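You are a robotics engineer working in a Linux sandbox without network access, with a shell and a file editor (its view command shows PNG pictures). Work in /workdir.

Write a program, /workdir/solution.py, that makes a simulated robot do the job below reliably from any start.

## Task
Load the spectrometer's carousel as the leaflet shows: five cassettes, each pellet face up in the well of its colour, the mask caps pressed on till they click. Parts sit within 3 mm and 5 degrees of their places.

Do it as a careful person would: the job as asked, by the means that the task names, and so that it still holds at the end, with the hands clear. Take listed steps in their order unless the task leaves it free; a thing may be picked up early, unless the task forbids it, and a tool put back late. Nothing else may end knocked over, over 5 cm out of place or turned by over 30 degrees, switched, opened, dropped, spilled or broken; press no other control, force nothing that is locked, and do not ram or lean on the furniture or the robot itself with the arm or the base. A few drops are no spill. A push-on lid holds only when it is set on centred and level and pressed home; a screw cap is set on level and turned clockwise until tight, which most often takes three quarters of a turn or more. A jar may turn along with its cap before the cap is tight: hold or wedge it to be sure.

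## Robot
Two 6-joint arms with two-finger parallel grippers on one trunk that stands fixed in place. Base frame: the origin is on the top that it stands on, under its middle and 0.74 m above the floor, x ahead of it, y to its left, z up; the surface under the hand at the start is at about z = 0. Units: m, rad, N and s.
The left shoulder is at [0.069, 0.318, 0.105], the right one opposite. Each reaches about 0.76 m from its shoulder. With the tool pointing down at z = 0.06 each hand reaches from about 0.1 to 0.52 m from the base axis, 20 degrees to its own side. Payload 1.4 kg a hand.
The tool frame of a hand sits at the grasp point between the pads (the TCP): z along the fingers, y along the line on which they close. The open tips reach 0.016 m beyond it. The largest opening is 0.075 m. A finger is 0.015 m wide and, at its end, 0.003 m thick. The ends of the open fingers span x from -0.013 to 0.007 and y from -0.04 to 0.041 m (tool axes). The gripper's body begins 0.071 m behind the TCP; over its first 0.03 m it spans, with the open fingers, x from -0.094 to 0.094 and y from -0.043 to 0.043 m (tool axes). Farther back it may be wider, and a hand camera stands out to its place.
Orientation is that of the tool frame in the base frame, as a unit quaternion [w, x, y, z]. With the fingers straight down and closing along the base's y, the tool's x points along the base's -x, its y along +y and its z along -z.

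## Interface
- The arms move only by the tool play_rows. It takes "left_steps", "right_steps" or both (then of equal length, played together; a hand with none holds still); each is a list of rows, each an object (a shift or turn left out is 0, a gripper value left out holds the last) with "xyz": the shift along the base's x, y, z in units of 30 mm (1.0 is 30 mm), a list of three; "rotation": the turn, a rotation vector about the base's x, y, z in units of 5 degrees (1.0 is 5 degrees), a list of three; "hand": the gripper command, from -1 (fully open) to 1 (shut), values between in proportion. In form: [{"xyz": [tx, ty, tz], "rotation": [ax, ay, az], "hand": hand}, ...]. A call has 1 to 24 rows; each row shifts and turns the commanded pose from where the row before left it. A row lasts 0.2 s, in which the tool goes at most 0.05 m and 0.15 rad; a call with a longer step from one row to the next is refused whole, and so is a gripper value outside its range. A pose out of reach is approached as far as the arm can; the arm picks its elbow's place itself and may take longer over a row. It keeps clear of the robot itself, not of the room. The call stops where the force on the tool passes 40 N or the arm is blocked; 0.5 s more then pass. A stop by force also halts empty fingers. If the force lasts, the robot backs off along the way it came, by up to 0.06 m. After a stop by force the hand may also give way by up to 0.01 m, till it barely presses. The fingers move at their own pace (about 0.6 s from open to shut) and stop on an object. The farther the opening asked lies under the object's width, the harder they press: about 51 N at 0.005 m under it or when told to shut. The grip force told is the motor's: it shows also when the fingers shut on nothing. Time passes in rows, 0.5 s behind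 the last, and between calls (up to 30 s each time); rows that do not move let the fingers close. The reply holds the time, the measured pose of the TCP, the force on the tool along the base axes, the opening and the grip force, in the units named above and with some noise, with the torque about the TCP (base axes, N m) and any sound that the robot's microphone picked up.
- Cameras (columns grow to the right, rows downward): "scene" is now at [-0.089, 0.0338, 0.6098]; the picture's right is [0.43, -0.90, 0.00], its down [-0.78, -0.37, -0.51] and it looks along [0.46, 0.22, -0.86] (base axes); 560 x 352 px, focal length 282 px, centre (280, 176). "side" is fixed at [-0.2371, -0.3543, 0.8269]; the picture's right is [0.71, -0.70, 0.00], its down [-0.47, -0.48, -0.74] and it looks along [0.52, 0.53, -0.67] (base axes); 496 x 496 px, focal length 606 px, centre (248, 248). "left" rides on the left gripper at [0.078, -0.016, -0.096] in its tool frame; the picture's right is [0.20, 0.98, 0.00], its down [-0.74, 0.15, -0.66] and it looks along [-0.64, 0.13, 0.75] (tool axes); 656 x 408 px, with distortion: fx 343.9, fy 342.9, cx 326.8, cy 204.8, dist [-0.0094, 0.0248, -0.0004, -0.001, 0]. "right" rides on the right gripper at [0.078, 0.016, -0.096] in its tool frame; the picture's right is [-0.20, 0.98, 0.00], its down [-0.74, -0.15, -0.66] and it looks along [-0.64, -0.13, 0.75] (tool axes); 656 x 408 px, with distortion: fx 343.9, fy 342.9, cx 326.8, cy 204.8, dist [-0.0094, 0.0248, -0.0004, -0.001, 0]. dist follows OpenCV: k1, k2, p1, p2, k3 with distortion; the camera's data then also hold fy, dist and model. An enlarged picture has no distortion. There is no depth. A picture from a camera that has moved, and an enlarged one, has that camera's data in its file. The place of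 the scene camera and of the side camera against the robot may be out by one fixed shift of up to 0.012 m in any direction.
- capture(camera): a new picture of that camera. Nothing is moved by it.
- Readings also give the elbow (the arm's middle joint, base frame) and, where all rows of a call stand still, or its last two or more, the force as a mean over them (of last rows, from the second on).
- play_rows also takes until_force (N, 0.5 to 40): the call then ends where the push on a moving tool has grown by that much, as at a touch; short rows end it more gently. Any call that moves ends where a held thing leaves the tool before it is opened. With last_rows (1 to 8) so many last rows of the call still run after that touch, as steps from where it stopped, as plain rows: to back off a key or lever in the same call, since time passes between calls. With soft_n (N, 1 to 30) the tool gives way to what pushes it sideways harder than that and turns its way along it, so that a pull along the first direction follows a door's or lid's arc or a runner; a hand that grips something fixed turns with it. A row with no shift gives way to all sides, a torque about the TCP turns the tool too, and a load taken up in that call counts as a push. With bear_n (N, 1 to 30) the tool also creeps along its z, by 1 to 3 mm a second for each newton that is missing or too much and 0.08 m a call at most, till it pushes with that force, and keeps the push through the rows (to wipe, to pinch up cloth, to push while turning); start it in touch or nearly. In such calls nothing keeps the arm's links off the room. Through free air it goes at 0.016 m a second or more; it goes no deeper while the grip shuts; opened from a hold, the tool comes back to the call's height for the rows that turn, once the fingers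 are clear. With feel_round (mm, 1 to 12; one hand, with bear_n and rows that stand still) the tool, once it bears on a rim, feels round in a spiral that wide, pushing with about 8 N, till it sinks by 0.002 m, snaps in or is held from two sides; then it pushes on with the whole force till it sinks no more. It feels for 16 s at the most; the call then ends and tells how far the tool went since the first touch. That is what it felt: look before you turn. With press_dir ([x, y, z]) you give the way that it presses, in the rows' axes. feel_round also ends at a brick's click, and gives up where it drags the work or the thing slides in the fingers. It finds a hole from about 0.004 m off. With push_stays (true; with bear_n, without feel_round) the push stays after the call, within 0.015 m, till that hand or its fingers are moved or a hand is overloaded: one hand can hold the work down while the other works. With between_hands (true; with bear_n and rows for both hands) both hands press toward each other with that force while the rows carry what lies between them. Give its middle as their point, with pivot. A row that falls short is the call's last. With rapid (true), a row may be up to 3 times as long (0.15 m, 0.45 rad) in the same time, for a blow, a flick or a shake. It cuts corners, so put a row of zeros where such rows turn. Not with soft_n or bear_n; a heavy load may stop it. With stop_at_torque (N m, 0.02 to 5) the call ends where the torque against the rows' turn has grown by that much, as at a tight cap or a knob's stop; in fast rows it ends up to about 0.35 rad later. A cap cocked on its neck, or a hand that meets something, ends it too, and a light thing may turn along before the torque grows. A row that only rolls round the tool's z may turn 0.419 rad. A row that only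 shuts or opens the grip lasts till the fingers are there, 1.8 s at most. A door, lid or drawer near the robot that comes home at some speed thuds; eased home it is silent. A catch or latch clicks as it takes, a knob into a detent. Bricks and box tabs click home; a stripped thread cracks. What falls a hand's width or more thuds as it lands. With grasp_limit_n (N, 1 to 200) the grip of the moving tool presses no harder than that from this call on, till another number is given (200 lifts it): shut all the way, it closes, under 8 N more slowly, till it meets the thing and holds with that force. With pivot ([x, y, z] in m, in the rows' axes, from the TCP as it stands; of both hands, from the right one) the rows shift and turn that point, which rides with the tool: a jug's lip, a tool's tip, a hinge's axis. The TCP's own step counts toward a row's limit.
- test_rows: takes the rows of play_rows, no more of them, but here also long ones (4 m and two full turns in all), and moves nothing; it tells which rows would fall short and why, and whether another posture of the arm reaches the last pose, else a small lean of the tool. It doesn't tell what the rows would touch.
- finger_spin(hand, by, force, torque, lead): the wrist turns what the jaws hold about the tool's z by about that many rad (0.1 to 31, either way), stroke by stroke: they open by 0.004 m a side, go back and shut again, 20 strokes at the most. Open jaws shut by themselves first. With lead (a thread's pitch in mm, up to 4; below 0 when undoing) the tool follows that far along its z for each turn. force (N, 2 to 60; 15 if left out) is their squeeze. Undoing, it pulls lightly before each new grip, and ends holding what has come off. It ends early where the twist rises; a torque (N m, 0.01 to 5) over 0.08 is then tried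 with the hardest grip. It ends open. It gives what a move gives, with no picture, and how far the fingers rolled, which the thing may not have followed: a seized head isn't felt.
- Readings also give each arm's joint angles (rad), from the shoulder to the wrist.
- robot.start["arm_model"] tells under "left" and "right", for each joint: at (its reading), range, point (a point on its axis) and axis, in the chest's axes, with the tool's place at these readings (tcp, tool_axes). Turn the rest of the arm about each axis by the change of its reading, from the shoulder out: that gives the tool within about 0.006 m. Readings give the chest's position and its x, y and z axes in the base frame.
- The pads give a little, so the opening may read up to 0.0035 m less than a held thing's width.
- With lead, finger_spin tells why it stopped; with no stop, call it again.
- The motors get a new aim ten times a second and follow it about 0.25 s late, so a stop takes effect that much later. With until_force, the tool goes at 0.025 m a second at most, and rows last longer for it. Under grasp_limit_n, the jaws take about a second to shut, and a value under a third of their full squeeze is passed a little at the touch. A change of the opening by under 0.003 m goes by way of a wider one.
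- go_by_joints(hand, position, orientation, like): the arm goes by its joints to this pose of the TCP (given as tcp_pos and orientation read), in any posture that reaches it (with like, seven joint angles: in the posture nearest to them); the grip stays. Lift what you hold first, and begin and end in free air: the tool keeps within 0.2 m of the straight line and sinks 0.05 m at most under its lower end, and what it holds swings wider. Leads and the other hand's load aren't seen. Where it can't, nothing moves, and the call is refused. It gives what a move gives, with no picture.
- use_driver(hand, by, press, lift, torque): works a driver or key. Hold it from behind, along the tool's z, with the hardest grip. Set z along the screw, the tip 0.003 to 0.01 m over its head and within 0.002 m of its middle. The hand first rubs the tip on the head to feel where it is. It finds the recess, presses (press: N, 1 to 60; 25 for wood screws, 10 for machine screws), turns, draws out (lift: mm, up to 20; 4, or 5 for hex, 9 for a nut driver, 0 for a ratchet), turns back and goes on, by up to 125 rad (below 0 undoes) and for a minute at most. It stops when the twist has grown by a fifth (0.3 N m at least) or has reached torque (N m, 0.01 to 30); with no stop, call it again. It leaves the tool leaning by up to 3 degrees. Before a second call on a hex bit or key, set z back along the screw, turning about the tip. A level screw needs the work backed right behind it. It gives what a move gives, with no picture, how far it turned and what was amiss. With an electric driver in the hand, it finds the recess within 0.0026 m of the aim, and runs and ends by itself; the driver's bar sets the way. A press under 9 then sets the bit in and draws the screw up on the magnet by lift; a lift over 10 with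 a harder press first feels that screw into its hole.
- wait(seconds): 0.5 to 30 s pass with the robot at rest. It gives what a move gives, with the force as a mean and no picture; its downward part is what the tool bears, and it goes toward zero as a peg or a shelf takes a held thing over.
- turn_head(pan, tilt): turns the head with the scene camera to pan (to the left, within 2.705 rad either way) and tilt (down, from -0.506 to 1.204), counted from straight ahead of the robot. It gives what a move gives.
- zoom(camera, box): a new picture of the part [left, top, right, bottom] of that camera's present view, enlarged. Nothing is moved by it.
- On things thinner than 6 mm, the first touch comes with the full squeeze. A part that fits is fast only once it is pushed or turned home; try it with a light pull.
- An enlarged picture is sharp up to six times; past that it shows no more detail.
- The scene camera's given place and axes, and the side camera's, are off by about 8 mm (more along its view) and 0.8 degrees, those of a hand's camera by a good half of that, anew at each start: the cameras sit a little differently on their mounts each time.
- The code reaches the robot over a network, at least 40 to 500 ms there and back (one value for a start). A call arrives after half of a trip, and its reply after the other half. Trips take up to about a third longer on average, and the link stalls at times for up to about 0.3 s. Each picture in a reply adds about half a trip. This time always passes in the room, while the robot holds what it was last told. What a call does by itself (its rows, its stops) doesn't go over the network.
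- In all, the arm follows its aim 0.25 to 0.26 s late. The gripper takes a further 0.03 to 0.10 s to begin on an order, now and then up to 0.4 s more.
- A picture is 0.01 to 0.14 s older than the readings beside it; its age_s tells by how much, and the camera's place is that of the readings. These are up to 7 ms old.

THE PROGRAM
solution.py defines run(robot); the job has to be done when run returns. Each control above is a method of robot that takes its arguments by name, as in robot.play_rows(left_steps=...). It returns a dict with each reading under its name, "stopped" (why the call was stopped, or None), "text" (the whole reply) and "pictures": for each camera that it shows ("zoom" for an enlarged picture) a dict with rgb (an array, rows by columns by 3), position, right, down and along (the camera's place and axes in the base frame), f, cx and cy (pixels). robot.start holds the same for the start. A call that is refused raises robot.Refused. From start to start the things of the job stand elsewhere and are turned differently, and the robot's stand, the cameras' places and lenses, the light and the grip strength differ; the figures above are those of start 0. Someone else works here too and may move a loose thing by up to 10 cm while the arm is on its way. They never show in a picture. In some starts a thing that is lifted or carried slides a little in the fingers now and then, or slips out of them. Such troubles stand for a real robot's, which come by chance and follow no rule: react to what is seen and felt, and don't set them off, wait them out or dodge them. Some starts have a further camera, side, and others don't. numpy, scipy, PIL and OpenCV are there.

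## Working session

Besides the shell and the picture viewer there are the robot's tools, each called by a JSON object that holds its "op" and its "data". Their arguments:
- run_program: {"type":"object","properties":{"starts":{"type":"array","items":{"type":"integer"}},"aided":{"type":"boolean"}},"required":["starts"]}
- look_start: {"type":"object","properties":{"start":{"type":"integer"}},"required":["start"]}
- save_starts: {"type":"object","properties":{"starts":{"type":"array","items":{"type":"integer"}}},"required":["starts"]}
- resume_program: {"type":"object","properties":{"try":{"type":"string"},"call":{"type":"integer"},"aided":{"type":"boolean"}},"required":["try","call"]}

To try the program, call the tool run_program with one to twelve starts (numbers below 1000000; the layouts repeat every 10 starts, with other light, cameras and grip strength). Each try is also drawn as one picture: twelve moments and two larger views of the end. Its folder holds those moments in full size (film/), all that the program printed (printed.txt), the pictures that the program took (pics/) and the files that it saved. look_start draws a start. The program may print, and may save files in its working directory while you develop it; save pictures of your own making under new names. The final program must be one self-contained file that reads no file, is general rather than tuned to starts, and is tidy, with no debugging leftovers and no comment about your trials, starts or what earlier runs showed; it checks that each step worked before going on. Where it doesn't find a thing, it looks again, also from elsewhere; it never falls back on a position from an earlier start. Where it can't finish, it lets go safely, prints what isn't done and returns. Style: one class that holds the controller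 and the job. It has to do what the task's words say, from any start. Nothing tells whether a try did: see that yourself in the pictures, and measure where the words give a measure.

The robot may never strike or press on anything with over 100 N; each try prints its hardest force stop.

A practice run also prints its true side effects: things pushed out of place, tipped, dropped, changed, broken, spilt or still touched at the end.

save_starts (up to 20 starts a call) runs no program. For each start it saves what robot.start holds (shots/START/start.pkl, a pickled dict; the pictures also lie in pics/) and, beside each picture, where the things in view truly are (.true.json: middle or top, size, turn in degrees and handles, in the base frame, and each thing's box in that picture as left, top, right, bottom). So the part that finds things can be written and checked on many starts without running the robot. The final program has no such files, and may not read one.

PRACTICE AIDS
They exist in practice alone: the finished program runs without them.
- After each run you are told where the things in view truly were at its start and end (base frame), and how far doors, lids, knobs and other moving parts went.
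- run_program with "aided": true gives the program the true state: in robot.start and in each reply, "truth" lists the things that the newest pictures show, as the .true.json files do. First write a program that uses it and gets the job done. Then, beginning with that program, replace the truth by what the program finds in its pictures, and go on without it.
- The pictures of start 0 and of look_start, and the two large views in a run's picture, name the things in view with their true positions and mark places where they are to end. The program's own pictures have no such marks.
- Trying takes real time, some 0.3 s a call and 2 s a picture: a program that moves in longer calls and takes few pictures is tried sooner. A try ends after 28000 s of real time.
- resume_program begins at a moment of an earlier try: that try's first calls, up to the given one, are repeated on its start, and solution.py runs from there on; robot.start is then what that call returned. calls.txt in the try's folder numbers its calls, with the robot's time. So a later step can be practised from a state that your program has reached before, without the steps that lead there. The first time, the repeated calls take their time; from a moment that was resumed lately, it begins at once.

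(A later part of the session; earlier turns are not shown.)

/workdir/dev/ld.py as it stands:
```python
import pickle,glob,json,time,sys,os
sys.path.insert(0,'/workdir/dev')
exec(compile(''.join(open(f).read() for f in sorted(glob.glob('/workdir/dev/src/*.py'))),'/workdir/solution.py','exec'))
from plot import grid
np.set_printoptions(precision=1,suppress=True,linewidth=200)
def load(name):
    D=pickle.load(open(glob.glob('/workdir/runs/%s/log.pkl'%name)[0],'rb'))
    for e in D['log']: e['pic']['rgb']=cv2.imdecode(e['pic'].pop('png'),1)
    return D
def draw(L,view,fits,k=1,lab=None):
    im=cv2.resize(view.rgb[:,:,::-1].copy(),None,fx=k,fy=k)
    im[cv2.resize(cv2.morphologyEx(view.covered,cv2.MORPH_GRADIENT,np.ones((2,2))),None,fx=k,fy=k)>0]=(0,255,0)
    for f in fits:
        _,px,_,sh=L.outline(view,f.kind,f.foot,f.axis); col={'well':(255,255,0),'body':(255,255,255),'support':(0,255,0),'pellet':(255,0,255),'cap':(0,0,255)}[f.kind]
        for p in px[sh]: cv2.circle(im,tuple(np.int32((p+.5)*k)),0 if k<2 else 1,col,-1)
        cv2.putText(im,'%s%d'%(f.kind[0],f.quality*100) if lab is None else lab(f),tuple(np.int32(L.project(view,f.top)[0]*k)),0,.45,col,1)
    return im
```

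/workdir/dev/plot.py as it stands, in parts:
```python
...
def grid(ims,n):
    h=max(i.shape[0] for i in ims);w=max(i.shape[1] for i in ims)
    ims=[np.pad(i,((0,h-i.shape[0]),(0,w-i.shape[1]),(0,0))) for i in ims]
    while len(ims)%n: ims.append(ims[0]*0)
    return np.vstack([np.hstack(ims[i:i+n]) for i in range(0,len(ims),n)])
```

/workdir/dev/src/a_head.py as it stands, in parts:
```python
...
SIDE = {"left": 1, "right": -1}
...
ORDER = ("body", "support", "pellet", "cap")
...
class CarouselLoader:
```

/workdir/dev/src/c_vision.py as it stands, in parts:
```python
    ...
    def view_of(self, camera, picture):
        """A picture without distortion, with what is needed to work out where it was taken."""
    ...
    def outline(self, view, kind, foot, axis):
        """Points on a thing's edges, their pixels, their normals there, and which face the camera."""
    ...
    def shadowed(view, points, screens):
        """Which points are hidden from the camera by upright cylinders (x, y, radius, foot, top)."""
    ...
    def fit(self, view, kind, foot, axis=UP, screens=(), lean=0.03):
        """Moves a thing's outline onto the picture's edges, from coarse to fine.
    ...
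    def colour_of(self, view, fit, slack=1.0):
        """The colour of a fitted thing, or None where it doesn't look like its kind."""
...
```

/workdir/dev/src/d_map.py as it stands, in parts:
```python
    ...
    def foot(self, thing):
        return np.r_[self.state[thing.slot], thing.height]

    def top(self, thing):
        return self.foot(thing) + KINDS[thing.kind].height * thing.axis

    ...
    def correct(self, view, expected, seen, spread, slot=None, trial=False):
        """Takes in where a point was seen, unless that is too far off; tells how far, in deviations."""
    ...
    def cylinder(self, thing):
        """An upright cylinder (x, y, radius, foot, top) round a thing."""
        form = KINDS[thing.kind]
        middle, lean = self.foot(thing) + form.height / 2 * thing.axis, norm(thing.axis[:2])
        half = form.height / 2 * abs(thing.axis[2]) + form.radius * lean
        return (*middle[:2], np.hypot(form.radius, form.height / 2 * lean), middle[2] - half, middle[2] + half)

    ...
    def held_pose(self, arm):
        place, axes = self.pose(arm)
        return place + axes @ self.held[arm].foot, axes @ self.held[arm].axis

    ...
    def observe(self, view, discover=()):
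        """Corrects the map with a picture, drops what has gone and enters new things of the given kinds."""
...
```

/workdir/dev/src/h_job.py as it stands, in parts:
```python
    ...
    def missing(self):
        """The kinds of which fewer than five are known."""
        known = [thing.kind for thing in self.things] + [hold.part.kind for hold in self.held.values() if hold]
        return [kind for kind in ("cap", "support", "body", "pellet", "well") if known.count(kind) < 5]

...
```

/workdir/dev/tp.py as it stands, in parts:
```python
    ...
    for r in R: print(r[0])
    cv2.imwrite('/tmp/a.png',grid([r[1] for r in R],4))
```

```bash
cd /workdir/runs/013_start10; ls; cut -c1-220 trace.txt | head -230
```

```text
calls.pkl
calls.txt
end.pkl
film
film.png
log.pkl
pics
printed.txt
solution.py
trace.txt
[12 v1]   look scene seen 9 new  lost [] missing ['cap', 'support', 'body', 'pellet', 'well']
[14 v2]   look scene seen 5 new  lost [] missing ['cap', 'support', 'body', 'pellet', 'well']
[16 v3]   look scene seen 0 new  lost [] missing ['cap', 'support', 'body', 'pellet', 'well']
[18 v4]   look scene seen 1 new  lost [] missing ['cap', 'support', 'body', 'pellet', 'well']
[20 v5]   look scene seen 5 new  lost [] missing ['support', 'body', 'well']
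[22 v6]   look scene seen 12 new  lost [] missing ['support', 'body']
[24 v7]   look scene seen 0 new  lost [] missing ['support', 'body']
[26 v8]   look scene seen 1 new  lost [] missing ['support', 'body']
[28 v9]   look scene seen 2 new  lost [] missing ['support', 'body']
[30 v10]   look scene seen 2 new  lost [] missing ['support', 'body']
[32 v11]   look scene seen 0 new  lost [] missing ['support', 'body']
[32 v11] CALIBRATE left
[35 v12]   look left seen 12 new ['support[312.4 559. ]', 'body[197.4 461. ]', 'body[314.7 664.1]'] lost [] missing ['support', 'body']
[38 v13]   look left seen 9 new [] lost [] missing ['support', 'body']
[41 v14]   look left seen 8 new ['body[219.7 694. ]'] lost [] missing ['support']
[44 v15]   look left seen 9 new [] lost [] missing ['support']
[44 v15]   base [ 7.8 11.   3.7] off [ 0.2  0.5 -0.1  2.8  2.  -1.8] mount [ 0.1 -0.1 -1.5]
[44 v15] EXPLORE ['support']
[50 v16]   look left seen 0 new [] lost [] missing ['support']
[50 v16] EXPLORE ['support']
[54 v17]   look left seen 3 new ['support[282.3 779.5]'] lost [] missing []
[54 v17] PICK left body[194.2 456.1] cost 0.4 lean 0.30 open 66 q [ 48. -24. 145.  38.  -8. -19.]
[57 v18]   look left seen 7 new [] lost [] missing []
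[57 v18]   sight [0.1 0.6 0. ] q 0.79 truth[195. 449.  16.] tilt 0
[58 v18]   settle [0.8 0.3 0.9] -> [0.8 0.3 0.9] in 0
[59 v18]   settle [-0.4  0.1  0.6] -> [-0.4  0.1  0.6] in 0
[61 v18]   held w 49.8 foot err [ 0.1 -0.   0.6]
[61 v18] INSERT body orange well[370.6 264.9]
[64 v19]   look left seen 5 new [] lost [] missing []
[64 v19]   hold dfoot [ 0.4  0.1 -0.2] daxis [-0.4  0.   0.1] at [366.7 267.9  71.5] truth[368. 262.  72.] tilt 1
[70 v19]   settle [-1.9  0.5 -1.6] -> [-0.2  0.3 -0. ] in 5
[71 v19]   entered [-0.2  0.3  2.2] (mouth 8)
[72 v19]   seated [-0.3 -0.   2.2] snap False F [0.1, 1.0, -0.3] truth[371. 259.  40.] tilt 1
[76 v20]   look left seen 5 new [] lost [] missing []
[76 v20]   check off [0.1 0.2] lean [ 0.  -0.1] q 1.00 truth[371. 259.  38.] tilt 0
[76 v20] PICK left body[303.3 477.7] cost 0.4 lean 0.40 open 66 q [ 34.  -6. 133.  26.  -7.  -9.]
[79 v21]   look left seen 6 new [] lost [] missing []
[79 v21]   sight [0.2 0.  0. ] q 0.91 truth[304. 471.  16.] tilt 0
[80 v21]   settle [ 1.9 -0.7  0.3] -> [ 1.9 -0.7  0.3] in 0
[83 v21]   settle [1.4 0.6 1.3] -> [0.2 0.2 0.1] in 2
[85 v21]   held w 49.5 foot err [-0.7  0.  -0.3]
[85 v21] INSERT body black well[371.  347.3]
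[88 v22]   look left seen 6 new [] lost [] missing []
[88 v22]   hold dfoot [1.  0.2 0.2] daxis [-0.3 -0.   0.1] at [360.5 349.1  70.8] truth[361. 343.  71.] tilt 1
[94 v22]   settle [-1.5 -1.2 -1.3] -> [-0.3  0.  -0.1] in 5
[95 v22]   entered [-1.  -0.2  1.4] (mouth 8)
[96 v22]   seated [-1.  -0.3  1.4] snap False F [0.2, 0.5, 0.3] truth[371. 341.  40.] tilt 1
[100 v23]   look left seen 6 new [] lost [] missing []
[100 v23]   check off [-0.9  0.1] lean [0.4 0.1] q 0.94 truth[371. 341.  38.] tilt 0
[100 v23] PICK left body[397.8 478.6] cost 0.3 lean 0.30 open 66 q [ 27.  16. 108.  35.  -2.   2.]
[103 v24]   look left seen 4 new [] lost [] missing []
[103 v24]   sight [0.2 0.1 0. ] q 0.90 truth[399. 473.  16.] tilt 0
[104 v24]   settle [ 2.1  0.8 -0.6] -> [ 2.1  0.8 -0.6] in 0
[107 v24]   settle [2.7 2.  1.3] -> [ 0.4 -0.9 -0.5] in 2
[109 v24]   held w 50.2 foot err [ 0.6  0.  -0.2]
[109 v24] INSERT body white well[292.2 239.6]
[112 v25]   look left seen 7 new [] lost [] missing []
[112 v25]   hold dfoot [-0.3  0.1  0.1] daxis [-0.1  0.   0. ] at [292.5 240.5  70.1] truth[294. 235.  70.] tilt 0
[115 v25]   settle [ 2.1  0.6 -1.6] -> [-0.1  0.2 -0. ] in 2
[116 v25]   entered [-2.3  0.7  1.2] (mouth 8)
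[117 v25]   seated [-2.3  0.7  1.2] snap False F [-1.3, -0.7, -0.1] truth[293. 233.  39.] tilt 1
[121 v26]   look left seen 9 new [] lost [] missing []
[121 v26]   check off [-0.3  0.2] lean [ 0.1 -0.1] q 0.97 truth[293. 234.  38.] tilt 0
[121 v26] PICK left body[219.7 694.1] cost 0.4 lean 0.40 open 66 q [ 68.  20. 103.  30.  -7.  -8.]
[124 v27]   look left seen 3 new [] lost [] missing []
[124 v27]   sight [-0.2 -0.1  0. ] q 0.97 truth[219. 687.  16.] tilt 0
[126 v27]   settle [ 1.7  2.3 -0.5] -> [ 1.9  0.8 -0.8] in 1
[128 v27]   settle [ 1.5  2.4 -0.7] -> [-0.2 -0.7 -0.7] in 1
[130 v27]   held w 50.9 foot err [-1.  -0.  -0.4]
[130 v27] INSERT body green well[292.7 372.6]
[133 v28]   look left seen 9 new [] lost [] missing []
[133 v28]   hold dfoot [ 0.3  0.2 -0.1] daxis [-0.1  0.   0.1] at [279.9 370.7  70. ] truth[281. 365.  70.] tilt 1
[136 v28]   settle [0.6 1.  0.4] -> [-0.2  0.  -0.1] in 2
[137 v28]   entered [-0.9  0.3  1.7] (mouth 8)
[138 v28]   seated [-1.4 -0.3  1.1] snap False F [0.9, 0.8, 1.2] truth[293. 366.  40.] tilt 1
[142 v29]   look left seen 9 new [] lost [] missing []
[142 v29]   check off [ 0.3 -0.1] lean [0.1 0. ] q 1.00 truth[294. 366.  38.] tilt 0
[142 v29] PICK left body[310.9 659.3] cost 0.4 lean 0.30 open 66 q [56. 27. 92. 40. -3.  2.]
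[145 v30]   look left seen 2 new [] lost [] missing []
[145 v30]   sight [0.3 0.2 0. ] q 0.89 truth[311. 653.  16.] tilt 0
[147 v30]   settle [ 2.3  2.5 -0.4] -> [ 0.3 -0.3 -0.8] in 1
[153 v30]   settle [ 1.9  3.4 -0.8] -> [ 0.1  0.1 -1.3] in 5
[155 v30]   held w 51.0 foot err [-0.2 -0.  -1.3]
[155 v30] INSERT body red well[244.1 306.1]
[158 v31]   look left seen 8 new [] lost [] missing []
[158 v31]   hold dfoot [-0.1  0.2 -0.1] daxis [ 0.1  0.  -0. ] at [245.4 308.   72.6] truth[246. 302.  72.] tilt 1
[162 v31]   settle [ 1.2  1.1 -1.6] -> [ 0.1 -0.1  0. ] in 3
[163 v31]   entered [-1.2 -0.1  2.2] (mouth 8)
[164 v31]   seated [-1.3  0.3  1.9] snap False F [-2.1, -2.1, -0.3] truth[244. 300.  40.] tilt 1
[168 v32]   look left seen 7 new [] lost [] missing []
[168 v32]   check off [ 0.1 -0.1] lean [ 0.2 -0. ] q 1.00 truth[245. 300.  38.] tilt 0
[168 v32] PICK left support[112.8 517.7] cost 0.1 lean 0.30 open 53 q [ 78. -20. 138.  41.  -6.  -9.]
[171 v33]   look left seen 1 new [] lost [] missing []
[171 v33]   sight [-0.2  0.2  0. ] q 0.99 truth[114. 510.  20.] tilt 0
[173 v33]   settle [ 2.1  2.8 -0.5] -> [1.7 1.5 0.6] in 1
[175 v33]   settle [ 2.3  3.4 -0.9] -> [ 0.5 -0.8 -0.7] in 1
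[177 v33]   held w 37.1 foot err [-0.9  0.  -0.4]
[177 v33] INSERT support orange well[370.8 264.6]
[180 v34]   look left seen 5 new [] lost [] missing []
[180 v34]   hold dfoot [ 1.1 -0.4 -0.3] daxis [-1.9 -0.   0.6] at [369.1 267.   94.7] truth[370. 262.  94.] tilt 0
[186 v34]   settle [ 1.1  1.3 -2.3] -> [ 0.2 -0.3  0. ] in 5
[187 v34]   entered [-0.7 -0.7 21. ] (mouth 28)
[189 v34]   seated [0.7 0.9 0.5] snap False F [-3.3, 0.2, 1.3] truth[372. 260.  46.] tilt 2
[193 v35]   look left seen 5 new [] lost [] missing []
[193 v35]   check off [0.7 1.2] lean [-0.1  0. ] q 0.87 truth[372. 260.  46.] tilt 0
[193 v35] PICK left support[308.2 554.3] cost 0.0 lean 0.30 open 53 q [ 46.   9. 112.  38.  -3.   2.]
[196 v36]   look left seen 4 new [] lost [] missing []
[196 v36]   sight [-0.  0.  0.] q 0.95 truth[309. 548.  20.] tilt 0
[198 v36]   settle [3.4 0.9 0.3] -> [ 0.1 -1.7 -0.7] in 1
[200 v36]   settle [ 3.4  0.3 -1. ] -> [ 0.6  0.2 -0.7] in 1
[202 v36]   held w 37.8 foot err [ 0.3 -0.  -0.8]
[202 v36] INSERT support black well[371.1 347. ]
[205 v37]   look left seen 5 new [] lost [] missing []
[205 v37]   hold dfoot [ 0.3 -0.4 -0.5] daxis [-1.5 -0.   0.5] at [374.3 347.3  99.2] truth[375. 342.  99.] tilt 1
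[211 v37]   settle [ 2.3  1.3 -0.7] -> [ 0.  -0.1 -0. ] in 5
[212 v37]   entered [-0.7  0.3 21.5] (mouth 28)
[214 v37]   seated [0.1 0.1 0.9] snap False F [0.4, -0.4, 1.0] truth[372. 342.  46.] tilt 1
[218 v38]   look left seen 6 new [] lost [] missing []
[218 v38]   check off [-0.3  0.2] lean [-0.1 -0.2] q 0.84 truth[371. 341.  46.] tilt 0
[218 v38] PICK left support[280.8 775.2] cost 0.0 lean 0.40 open 53 q [65. 41. 66. 46. -3.  2.]
[221 v39]   look left seen 1 new [] lost [] missing []
[221 v39]   sight [0.1 0.1 0. ] q 0.83 truth[281. 769.  20.] tilt 0
[222 v39]   settle [ 1.7  0.8 -1.5] -> [ 1.7  0.8 -1.5] in 0
[225 v39]   settle [ 2.2  1.6 -0.1] -> [ 0.2  0.3 -0.5] in 2
[227 v39]   held w 37.8 foot err [ 0.2  0.  -0.6]
[227 v39] INSERT support white well[292.1 239.3]
[230 v40]   look left seen 11 new [] lost [] missing []
[230 v40]   hold dfoot [-0.6  0.2 -0.3] daxis [ 0.4  0.  -0.1] at [284.5 242.5  97.8] truth[285. 237.  98.] tilt 1
[233 v40]   settle [1.3 1.  0.4] -> [-0.1  0.1 -0.1] in 2
[234 v40]   entered [-0.6  0.8 21.1] (mouth 28)
[236 v40]   seated [0.7 1.1 0.6] snap False F [-2.3, 0.6, 0.0] truth[293. 234.  46.] tilt 1
[240 v41]   look left seen 10 new [] lost [] missing []
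[240 v41]   check off [-0.   0.6] lean [-0.1  0.1] q 0.83 truth[293. 234.  46.] tilt 0
[240 v41] PICK left support[454.2 658. ] cost 0.2 lean 0.50 open 53 q [43. 38. 74. 36.  3. 12.]
[243 v42]   look left seen 2 new [] lost [] missing []
[243 v42]   sight [0.1 0.1 0. ] q 0.76 truth[454. 652.  20.] tilt 0
[244 v42]   settle [-0.9  1.  -1.6] -> [-0.9  1.  -1.6] in 0
[250 v42]   settle [ 0.2  2.9 -4.3] -> [ 0.9  0.1 -0.4] in 5
[252 v42]   held w 37.7 foot err [ 0.6  0.  -0.8]
[252 v42] INSERT support green well[292.4 372.5]
[255 v43]   look left seen 8 new [] lost [] missing []
[255 v43]   hold dfoot [-0.4  0.2 -0. ] daxis [ 0.3  0.  -0.1] at [276.6 369.9  98.7] truth[277. 364.  99.] tilt 1
[258 v43]   settle [0.3 0.6 0.9] -> [0.2 0.1 0. ] in 2
[259 v43]   entered [-0.8 -0.4 21. ] (mouth 28)
[261 v43]   seated [0.4 0.6 1. ] snap False F [-3.1, 0.4, -1.0] truth[293. 367.  46.] tilt 1
[265 v44]   look left seen 6 new [] lost [] missing []
[265 v44]   check off [0.2 1. ] lean [-0.3  0. ] q 0.78 truth[293. 367.  46.] tilt 0
[265 v44] PICK left support[433.3 726.4] cost 0.3 lean 0.50 open 53 q [49. 47. 58. 42. -3.  2.]
[268 v45]   look left seen 1 new [] lost [] missing []
[268 v45]   sight [-0. -0.  0.] q 0.81 truth[433. 720.  20.] tilt 0
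[270 v45]   settle [-0.6  0.4 -3.7] -> [ 0.8 -0.4 -1.5] in 1
[275 v45]   settle [ 0.9  0.3 -3.3] -> [ 0.3 -0.3 -0.6] in 4
[277 v45]   held w 37.3 foot err [ 0.5  0.  -0.4]
[277 v45] INSERT support red well[243.9 305.8]
[280 v46]   look left seen 3 new [] lost [] missing []
[280 v46]   hold dfoot [-0.   0.2  0.2] daxis [ 0.3 -0.  -0.2] at [228.8 297.4  97.7] truth[230. 291.  97.] tilt 0
[284 v46]   settle [ 1.4 -0.5 -0.5] -> [ 0.2 -0.2  0. ] in 3
[285 v46]   entered [-0.7  0.8 22.7] (mouth 28)
[287 v46]   seated [0.  2.  0.2] snap False F [-2.4, -2.8, 1.0] truth[245. 301.  46.] tilt 1
[291 v47]   look left seen 6 new [] lost [] missing []
[291 v47]   check off [0.9 1.4] lean [-0.1 -0.2] q 0.90 truth[246. 301.  46.] tilt 0
[291 v47] PICK left orange pellet[447.9 305.9] cost 0.3 lean 0.30 open 45 q [ -1.  18. 106.  34.  -2.   2.]
[294 v48]   look left seen 2 new [] lost [] missing []
[294 v48]   sight [ 0.1 -0.   0. ] q 0.94 truth[449. 301.   6.] tilt 0
[296 v48]   settle [3.6 1.  1.9] -> [-1.3  0.1  1.2] in 1
[298 v48]   settle [4.1 1.4 1.3] -> [-0.6  0.5  0.6] in 1
[300 v48]   held w 30.3 foot err [-0.4 -0.   0.8]
[300 v48] INSERT pellet orange well[370.5 264.3]
[303 v49]   look left seen 5 new [] lost [] missing []
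[303 v49]   hold dfoot [-0.2  0.1 -0.2] daxis [ 0.3 -0.  -0.1] at [371.  267.7  96.1] truth[372. 262.  96.] tilt 1
[307 v49]   settle [3.9 1.4 1.3] -> [-0.   0.3 -0. ] in 3
[308 v49]   entered [-0.1 -0.1  0.4] (mouth 3)
[309 v49]   seated [-0.1 -0.1  0.4] snap False F [-0.4, -0.9, -0.1] truth[372. 258.  68.] tilt 2
[313 v50]   look left seen 4 new [] lost [] missing []
[313 v50]   check off [0.6 1. ] lean [-0.2  0.1] q 0.94 truth[372. 259.  68.] tilt 0
[313 v50] RECOVER RuntimeError: the pellet in the orange well doesn't sit right
[313 v50] PICK left black pellet[240.3  51.6] cost 0.0 lean 0.30 open 45 q [-57.   4. 123.  31.  -1.   2.]
[316 v51]   look left seen 3 new [] lost [] missing []
[316 v51]   sight [-0.1 -0.1  0. ] q 1.00 truth[242.  46.   6.] tilt 0
[318 v51]   settle [3.9 0.6 1.7] -> [1.8 0.6 1.3] in 1
[323 v51]   settle [ 3.8 -0.8 -0.7] -> [-0.2  0.3  0.3] in 4
[325 v51]   held w 30.4 foot err [-0.3 -0.   0.4]
[325 v51] INSERT pellet black well[370.8 346.7]
[328 v52]   look left seen 3 new [] lost [] missing []
[328 v52]   hold dfoot [0.4 0.  0.3] daxis [ 0.1  0.  -0. ] at [373.8 347.2  96.2] truth[374. 342.  97.] tilt 1
[332 v52]   settle [4.3 0.4 1.7] -> [0.  0.1 0. ] in 3
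[333 v52]   entered [ 0.4 -0.4  0.5] (mouth 3)
[334 v52]   seated [ 0.4 -0.7  0.5] snap False F [-2.2, -0.5, -0.6] truth[371. 341.  68.] tilt 2
[338 v53]   look left seen 3 new [] lost [] missing []
[338 v53]   check off [-0.3  0.2] lean [0.1 0.1] q 1.00 truth[371. 341.  68.] tilt 0
[338 v53] RECOVER RuntimeError: the pellet in the black well doesn't sit right
[338 v53] PICK left white pellet[340.3 -10.3] cost 0.0 lean 0.30 open 45 q [-50.  27.  94.  38.  -1.   2.]
[341 v54]   look left seen 3 new [] lost [] missing []
[341 v54]   sight [-0.2  0.1  0. ] q 0.82 truth[342. -16.   6.] tilt 0
[342 v54]   settle [ 1.8  0.5 -1. ] -> [ 1.8  0.5 -1. ] in 0
[346 v54]   settle [ 3.1 -1.4 -0.9] -> [1.  0.3 0.3] in 3
[348 v54]   held w 30.2 foot err [ 0.4 -0.   0.2]
[348 v54] INSERT pellet white well[292. 239.]
[351 v55]   look left seen 9 new [] lost [] missing []
[351 v55]   hold dfoot [ 0.1 -0.  -0. ] daxis [ 0.7  0.  -0.2] at [289.7 242.4  92.5] truth[291. 237.  93.] tilt 1
[353 v55]   settle [ 1.9 -1.1 -0.4] -> [-0.3  0.3 -0.1] in 1
[354 v55]   entered [0.1 0.7 0.5] (mouth 3)
[355 v55]   seated [0.2 1.2 0.5] snap False F [-2.7, -1.5, 0.0] truth[294. 235.  68.] tilt 1
[359 v56]   look left seen 7 new [] lost [] missing []
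[359 v56]   check off [-0.1  0.6] lean [-0.4  0.1] q 0.82 truth[293. 235.  68.] tilt 0
[359 v56] RECOVER RuntimeError: the pellet in the white well doesn't sit right
[359 v56] PICK left green pellet[312.4 183.4] cost 2.5 lean 0.10 open 45 q [-32.   6. 121.  46.   3.  58.]
[362 v57]   look left seen 4 new [] lost [] missing []
[362 v57] RECOVER RuntimeError: a pellet isn't where it was
[362 v57] PICK left green pellet[312.4 183.4] cost 5.3 lean 0.20 open 45 q [-29.   3. 124.  43.   8.  61.]
[365 v58]   look left seen 4 new [] lost [] missing []
[365 v58] RECOVER RuntimeError: a pellet isn't where it was
[365 v58] PICK left red pellet[111.9  98.4] cost 0.2 lean 0.20 open 45 q [-80. -11. 137.  38.  -1.   2.]
[368 v59]   look left seen 3 new [] lost [] missing ['pellet']
[368 v59]   sight [0.5 0.1 0. ] q 0.98 truth[114.  92.   6.] tilt 0
[369 v59]   settle [ 2.5 -0.8  0.1] -> [ 2.5 -0.8  0.1] in 0
[372 v59]   settle [ 2.5  0.2 -0.2] -> [0.7 0.3 0.3] in 2
[374 v59]   held w 30.5 foot err [-0.1 -0.   0.3]
[374 v59] INSERT pellet red well[243.7 305.5]
[377 v60]   look left seen 8 new [] lost [] missing ['pellet']
[377 v60]   hold dfoot [-0.1 -0.1 -0.1] daxis [-0.2  0.   0. ] at [245.5 307.   93.5] truth[247. 302.  93.] tilt 1
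[383 v60]   settle [ 2.7  0.8 -0.2] -> [1.  0.1 0. ] in 5
[384 v60]   entered [-0.  -0.5 -0. ] (mouth 3)
[385 v60]   seated [-0.  -0.6 -0. ] snap False F [-2.0, 0.2, 0.4] truth[246. 301.  68.] tilt 1
[389 v61]   look left seen 7 new [] lost [] missing ['pellet']
[389 v61]   check off [ 0.6 -0.3] lean [-0.3 -0.4] q 0.96 truth[245. 300.  68.] tilt 0
[389 v61] EXPLORE ['pellet']
[392 v62]   look left seen 8 new [] lost [] missing ['pellet']
[392 v62] EXPLORE ['pellet']
[396 v63]   look left seen 0 new [] lost [] missing ['pellet']
```

```bash
cd /workdir/dev; export OMP_NUM_THREADS=1 OPENBLAS_NUM_THREADS=1; cat >> ld.py <<'E'
import zlib
def logs(name):
    f=open(glob.glob('/workdir/runs/%s/log.pkl'%name)[0],'rb'); start=pickle.load(f); E=[]
    while True:
        try: E.append(pickle.load(f))
        except EOFError: return start,E
def restore(start,e):
    L=CarouselLoader(Record(start=start)); d=pickle.loads(zlib.decompress(e if isinstance(e,bytes) else e['state']))
    for k in('doubt','inland','votes'): d[k]=np.float64(d[k])
    L.__dict__.update(d)
    if isinstance(e,bytes): return L
    pic=dict(e['pic']); pic['rgb']=cv2.imdecode(pic.pop('png'),1); return L,L.view_of(e['cam'],pic)
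E
cat > tv.py <<'E'
"""tv.py run view... [-k kind] [-d]: replays views (numbered from 1 as in trace.txt)"""
from ld import *
a=sys.argv[1:]; kinds=a[a.index('-k')+1].split(',') if '-k' in a else []
start,E=logs(a[0]); ims=[]
for i in [int(x) for x in a[1:] if x.isdigit()]:
    L,v=restore(start,E[i-1]); things=list(L.things); L.observe(v,L.missing() or ORDER if '-d' in a else ()); F=[Record(kind=x.kind,foot=L.foot(x),top=L.top(x),axis=x.axis,quality=x.fit.quality) for x in v.seen]
    for x in things:
        if x.kind in kinds and x not in v.seen:
            pts,_,_,sh=L.outline(v,x.kind,L.foot(x),x.axis); scr=v.screens+[L.cylinder(o) for o in things if o is not x]; share=np.mean(sh&~L.shadowed(v,pts,scr))
            if sh.mean()>.1:
                f=L.fit(v,x.kind,L.foot(x),x.axis,scr); print(i,x.kind,x.colour,L.foot(x)*1e3,'shown %.2f share %.2f'%(sh.mean(),share),f and ('q %.2f'%f.quality,L.colour_of(v,f,1.4),(f.top-L.top(x))*1e3,'s %.1f'%L.correct(v,L.top(x),f.top,f.spread,x.slot,True)))
    if v.camera in SIDE and L.held[v.camera]:
        f=L.fit(v,L.held[v.camera].part.kind,*L.held_pose(v.camera),lean=.06); F+=[f] if f else []
    im=draw(L,v,F); cv2.putText(im,str(i),(5,20),0,.7,(0,255,255),2); ims.append(im)
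cv2.imwrite('/tmp/a.png',grid(ims,min(3,len(ims))))
E
python3 tv.py 013_start10 49 50 53 57 58 61 -k pellet; sed -n '231,400p' ../runs/013_start10/trace.txt | cut -c1-170 | grep -v "look\|EXPLORE" | head -70
```

```text
50 pellet orange [371.1 265.3  62. ] shown 1.00 share 1.00 ('q 0.95', None, array([-0.4, -0.7,  0.6]), 's 0.5')
53 pellet black [370.5 347.   62. ] shown 1.00 share 1.00 ('q 0.88', None, array([ 0.6,  0.3, -0.5]), 's 0.3')
57 pellet green [312.4 183.4   0. ] shown 1.00 share 0.44 ('q 0.92', None, array([0.3, 0.5, 0.2]), 's 0.9')
58 pellet red [111.9  98.4   0. ] shown 0.11 share 0.11 None
58 pellet green [312.4 183.4   0. ] shown 1.00 share 0.35 ('q 1.00', None, array([0.4, 0.5, 0.2]), 's 1.1')
61 pellet orange [371.  264.3  62. ] shown 0.39 share 0.39 ('q 1.00', None, array([-0.8, -0. ,  0.4]), 's 0.2')
[413 v68] CALIBRATE right
[431 v72]   base [-5.6  4.7  1. ] off [ 1.4 -0.1 -0.  -0.8  4.   5.4] mount [ 2.9 -0.8 -0.3]
[434 v73] PICK right green pellet[312.6 183.7] cost 7.5 lean 0.70 open 45 q [ 55.  40.  81.  26. -26. -34.] ASIDE
[437 v74]   sight [ 0.1 -0.1  0. ] q 1.00 truth[314. 178.   6.] tilt 0
[438 v74]   settle [ 0.4 -1.3 -2.1] -> [ 0.4 -1.3 -2.1] in 0
[442 v74]   settle [ 1.  -1.   1.1] -> [-0.2  0.2  0.3] in 3
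[445 v74]   held w 30.2 foot err [-0.  -0.  -0.7]
[445 v74] ASIDE
[453 v75] PICK left green pellet[306.8  89.7] cost 0.0 lean 0.30 open 45 q [-44.   7. 120.  32.  -1.   2.]
[458 v76]   sight [0.1 0.1 0. ] q 0.95 truth[308.  84.   6.] tilt 0
[460 v76]   settle [ 3.1  1.5 -0.8] -> [ 1.   1.7 -0.8] in 1
[463 v76]   settle [ 2.   1.6 -0. ] -> [-0.3  1.  -0.1] in 2
[465 v76]   held w 30.4 foot err [-0.9 -0.   0.1]
[465 v76] INSERT pellet green well[292.3 372.2]
[468 v77]   hold dfoot [ 0.5 -0.1 -0.2] daxis [-1.4  0.   0.4] at [294.2 374.9  92.3] truth[296. 370.  92.] tilt 1
[474 v77]   settle [ 2.6  1.1 -0.3] -> [-0.1  0.7  0. ] in 5
[475 v77]   entered [0.3 0.4 0.2] (mouth 3)
[476 v77]   seated [-0.4  0.7  0.2] snap False F [-2.1, -1.0, 0.4] truth[294. 368.  68.] tilt 1
[480 v78]   check off [-0.3  1.2] lean [0.2 0.6] q 0.93 truth[294. 368.  68.] tilt 0
[480 v78] PICK left cap[143.8 180.4] cost 0.4 lean 0.20 open 69 q [-61. -29. 146.  49.  -7. -26.]
[483 v79]   sight [ 0. -0.  0.] q 0.88 truth[145. 175.  15.] tilt 0
[484 v79]   settle [ 1.3  2.1 -1.1] -> [ 1.3  2.1 -1.1] in 0
[490 v79]   settle [ 2.   0.9 -1.2] -> [ 2.3  1.3 -0.1] in 5
[492 v79]   held w 54.7 foot err [ 1.2 -0.  -0.2]
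[492 v79] INSERT cap orange well[370.5 264.3]
[495 v80]   hold dfoot [ 0.3 -0.4 -0.6] daxis [-0.4  0.   0.1] at [371.4 265.7 111.6] truth[373. 261. 111.] tilt 3
[498 v80]   settle [ 1.8  1.2 -1.6] -> [-0.   0.2 -0. ] in 2
[499 v80]   entered [-1.5  0.5 12.9] (mouth 21)
[505 v80]   settle [ 2.1  0.7 -1.4] -> [-0.2  0.1 -0. ] in 5
[506 v80]   entered [-0.4 -0.3  1.4] (mouth 8)
[508 v80]   seated [-0.7 -0.2 -1.3] snap True F [-2.3, -0.9, 7.4] truth[372. 259.  62.] tilt 1
[512 v81]   check off [0.2 0.4] lean [ 0.4 -0.1] q 0.86 truth[372. 259.  62.] tilt 0
[512 v81] PICK left cap[113.7   9.1] cost 0.5 lean 0.40 open 69 q [-82.  -3. 129.  26.  -1.   2.]
[515 v82]   sight [ 0.1 -0.   0. ] q 0.92 
[517 v82]   settle [3.  1.6 0.2] -> [ 1.9 -0.5  0.7] in 1
[519 v82]   settle [ 2.8  1.4 -1. ] -> [ 0.8 -0.2  0.8] in 1
[521 v82]   held w 53.5 foot err [ 0.6 -0.   0.6]
[521 v82] INSERT cap black well[370.6 346.7]
[524 v83]   hold dfoot [ 1.3 -0.1 -0.1] daxis [-0.7  0.   0.3] at [363.6 347.3 113.8] 
[524 v83] RECOVER RuntimeError: the pellet of the black well isn't seen
[524 v83] INSERT cap black well[370.6 346.6]
[527 v84]   hold dfoot [ 0.3 -0.1 -0.2] daxis [-0.  0.  0.] at [360.7 348.3 110.6] 
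[527 v84] RECOVER RuntimeError: the pellet of the black well isn't seen
[527 v84] INSERT cap black well[370.6 346.6]
[530 v85]   hold dfoot [ 0.1 -0.  -0.2] daxis [ 0.  0. -0.] at [360.4 348.3 110.5] 
[530 v85] RECOVER RuntimeError: the pellet of the black well isn't seen
[530 v85] ASIDE
[538 v86] PICK left cap[427.2 125.9] cost 0.3 lean 0.30 open 69 q [-28.  23.  98.  38.  -2.   2.]
[541 v87]   sight [ 0. -0.  0.] q 0.92 
[542 v87]   settle [ 2.5  1.  -0.2] -> [ 2.5  1.  -0.2] in 0
[546 v87]   settle [ 2.3  1.3 -1. ] -> [ 0.  -0.1 -1.1] in 3
[548 v87]   held w 53.6 foot err [-0.2 -0.  -1.1]
[548 v87] INSERT cap black well[370.5 346.6]
[551 v88]   hold dfoot [ 0.9 -0.1 -0.2] daxis [-0.5  0.   0.1] at [369.8 347.3 110.2] 
[551 v88] RECOVER RuntimeError: the pellet of the black well isn't seen
[551 v88] INSERT cap black well[370.5 346.6]
[554 v89]   hold dfoot [ 0.2 -0.1 -0.2] daxis [ 0.  0. -0.] at [371.8 347.3 110.3] 
[554 v89] RECOVER RuntimeError: the pellet of the black well isn't seen
[554 v89] INSERT cap black well[370.5 346.6]
[557 v90]   hold dfoot [ 0.1 -0.  -0.1] daxis [-0.  0.  0.] at [369.8 347.1 110.1] 
[557 v90] RECOVER RuntimeError: the pellet of the black well isn't seen
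[557 v90] ASIDE
[565 v91] PICK left cap[243.7 -61.8] cost 0.3 lean 0.30 open 69 q [-66.  24.  95.  39.  -1.   2.]
[569 v92]   sight [0.2 0.1 0. ] q 0.89 
[570 v92]   settle [ 1.3 -0.  -0.4] -> [ 1.3 -0.  -0.4] in 0
[576 v92]   settle [ 0.5  1.7 -1.6] -> [ 1.   0.8 -0.2] in 5
[578 v92]   held w 54.5 foot err [-0.1 -0.  -0.1]
[578 v92] INSERT cap black well[370.5 346.5]
[581 v93]   hold dfoot [ 0.8 -0.3 -0. ] daxis [-0.5  0.   0.2] at [370.5 351.2 110. ] 
[581 v93] RECOVER RuntimeError: the pellet of the black well isn't seen
```

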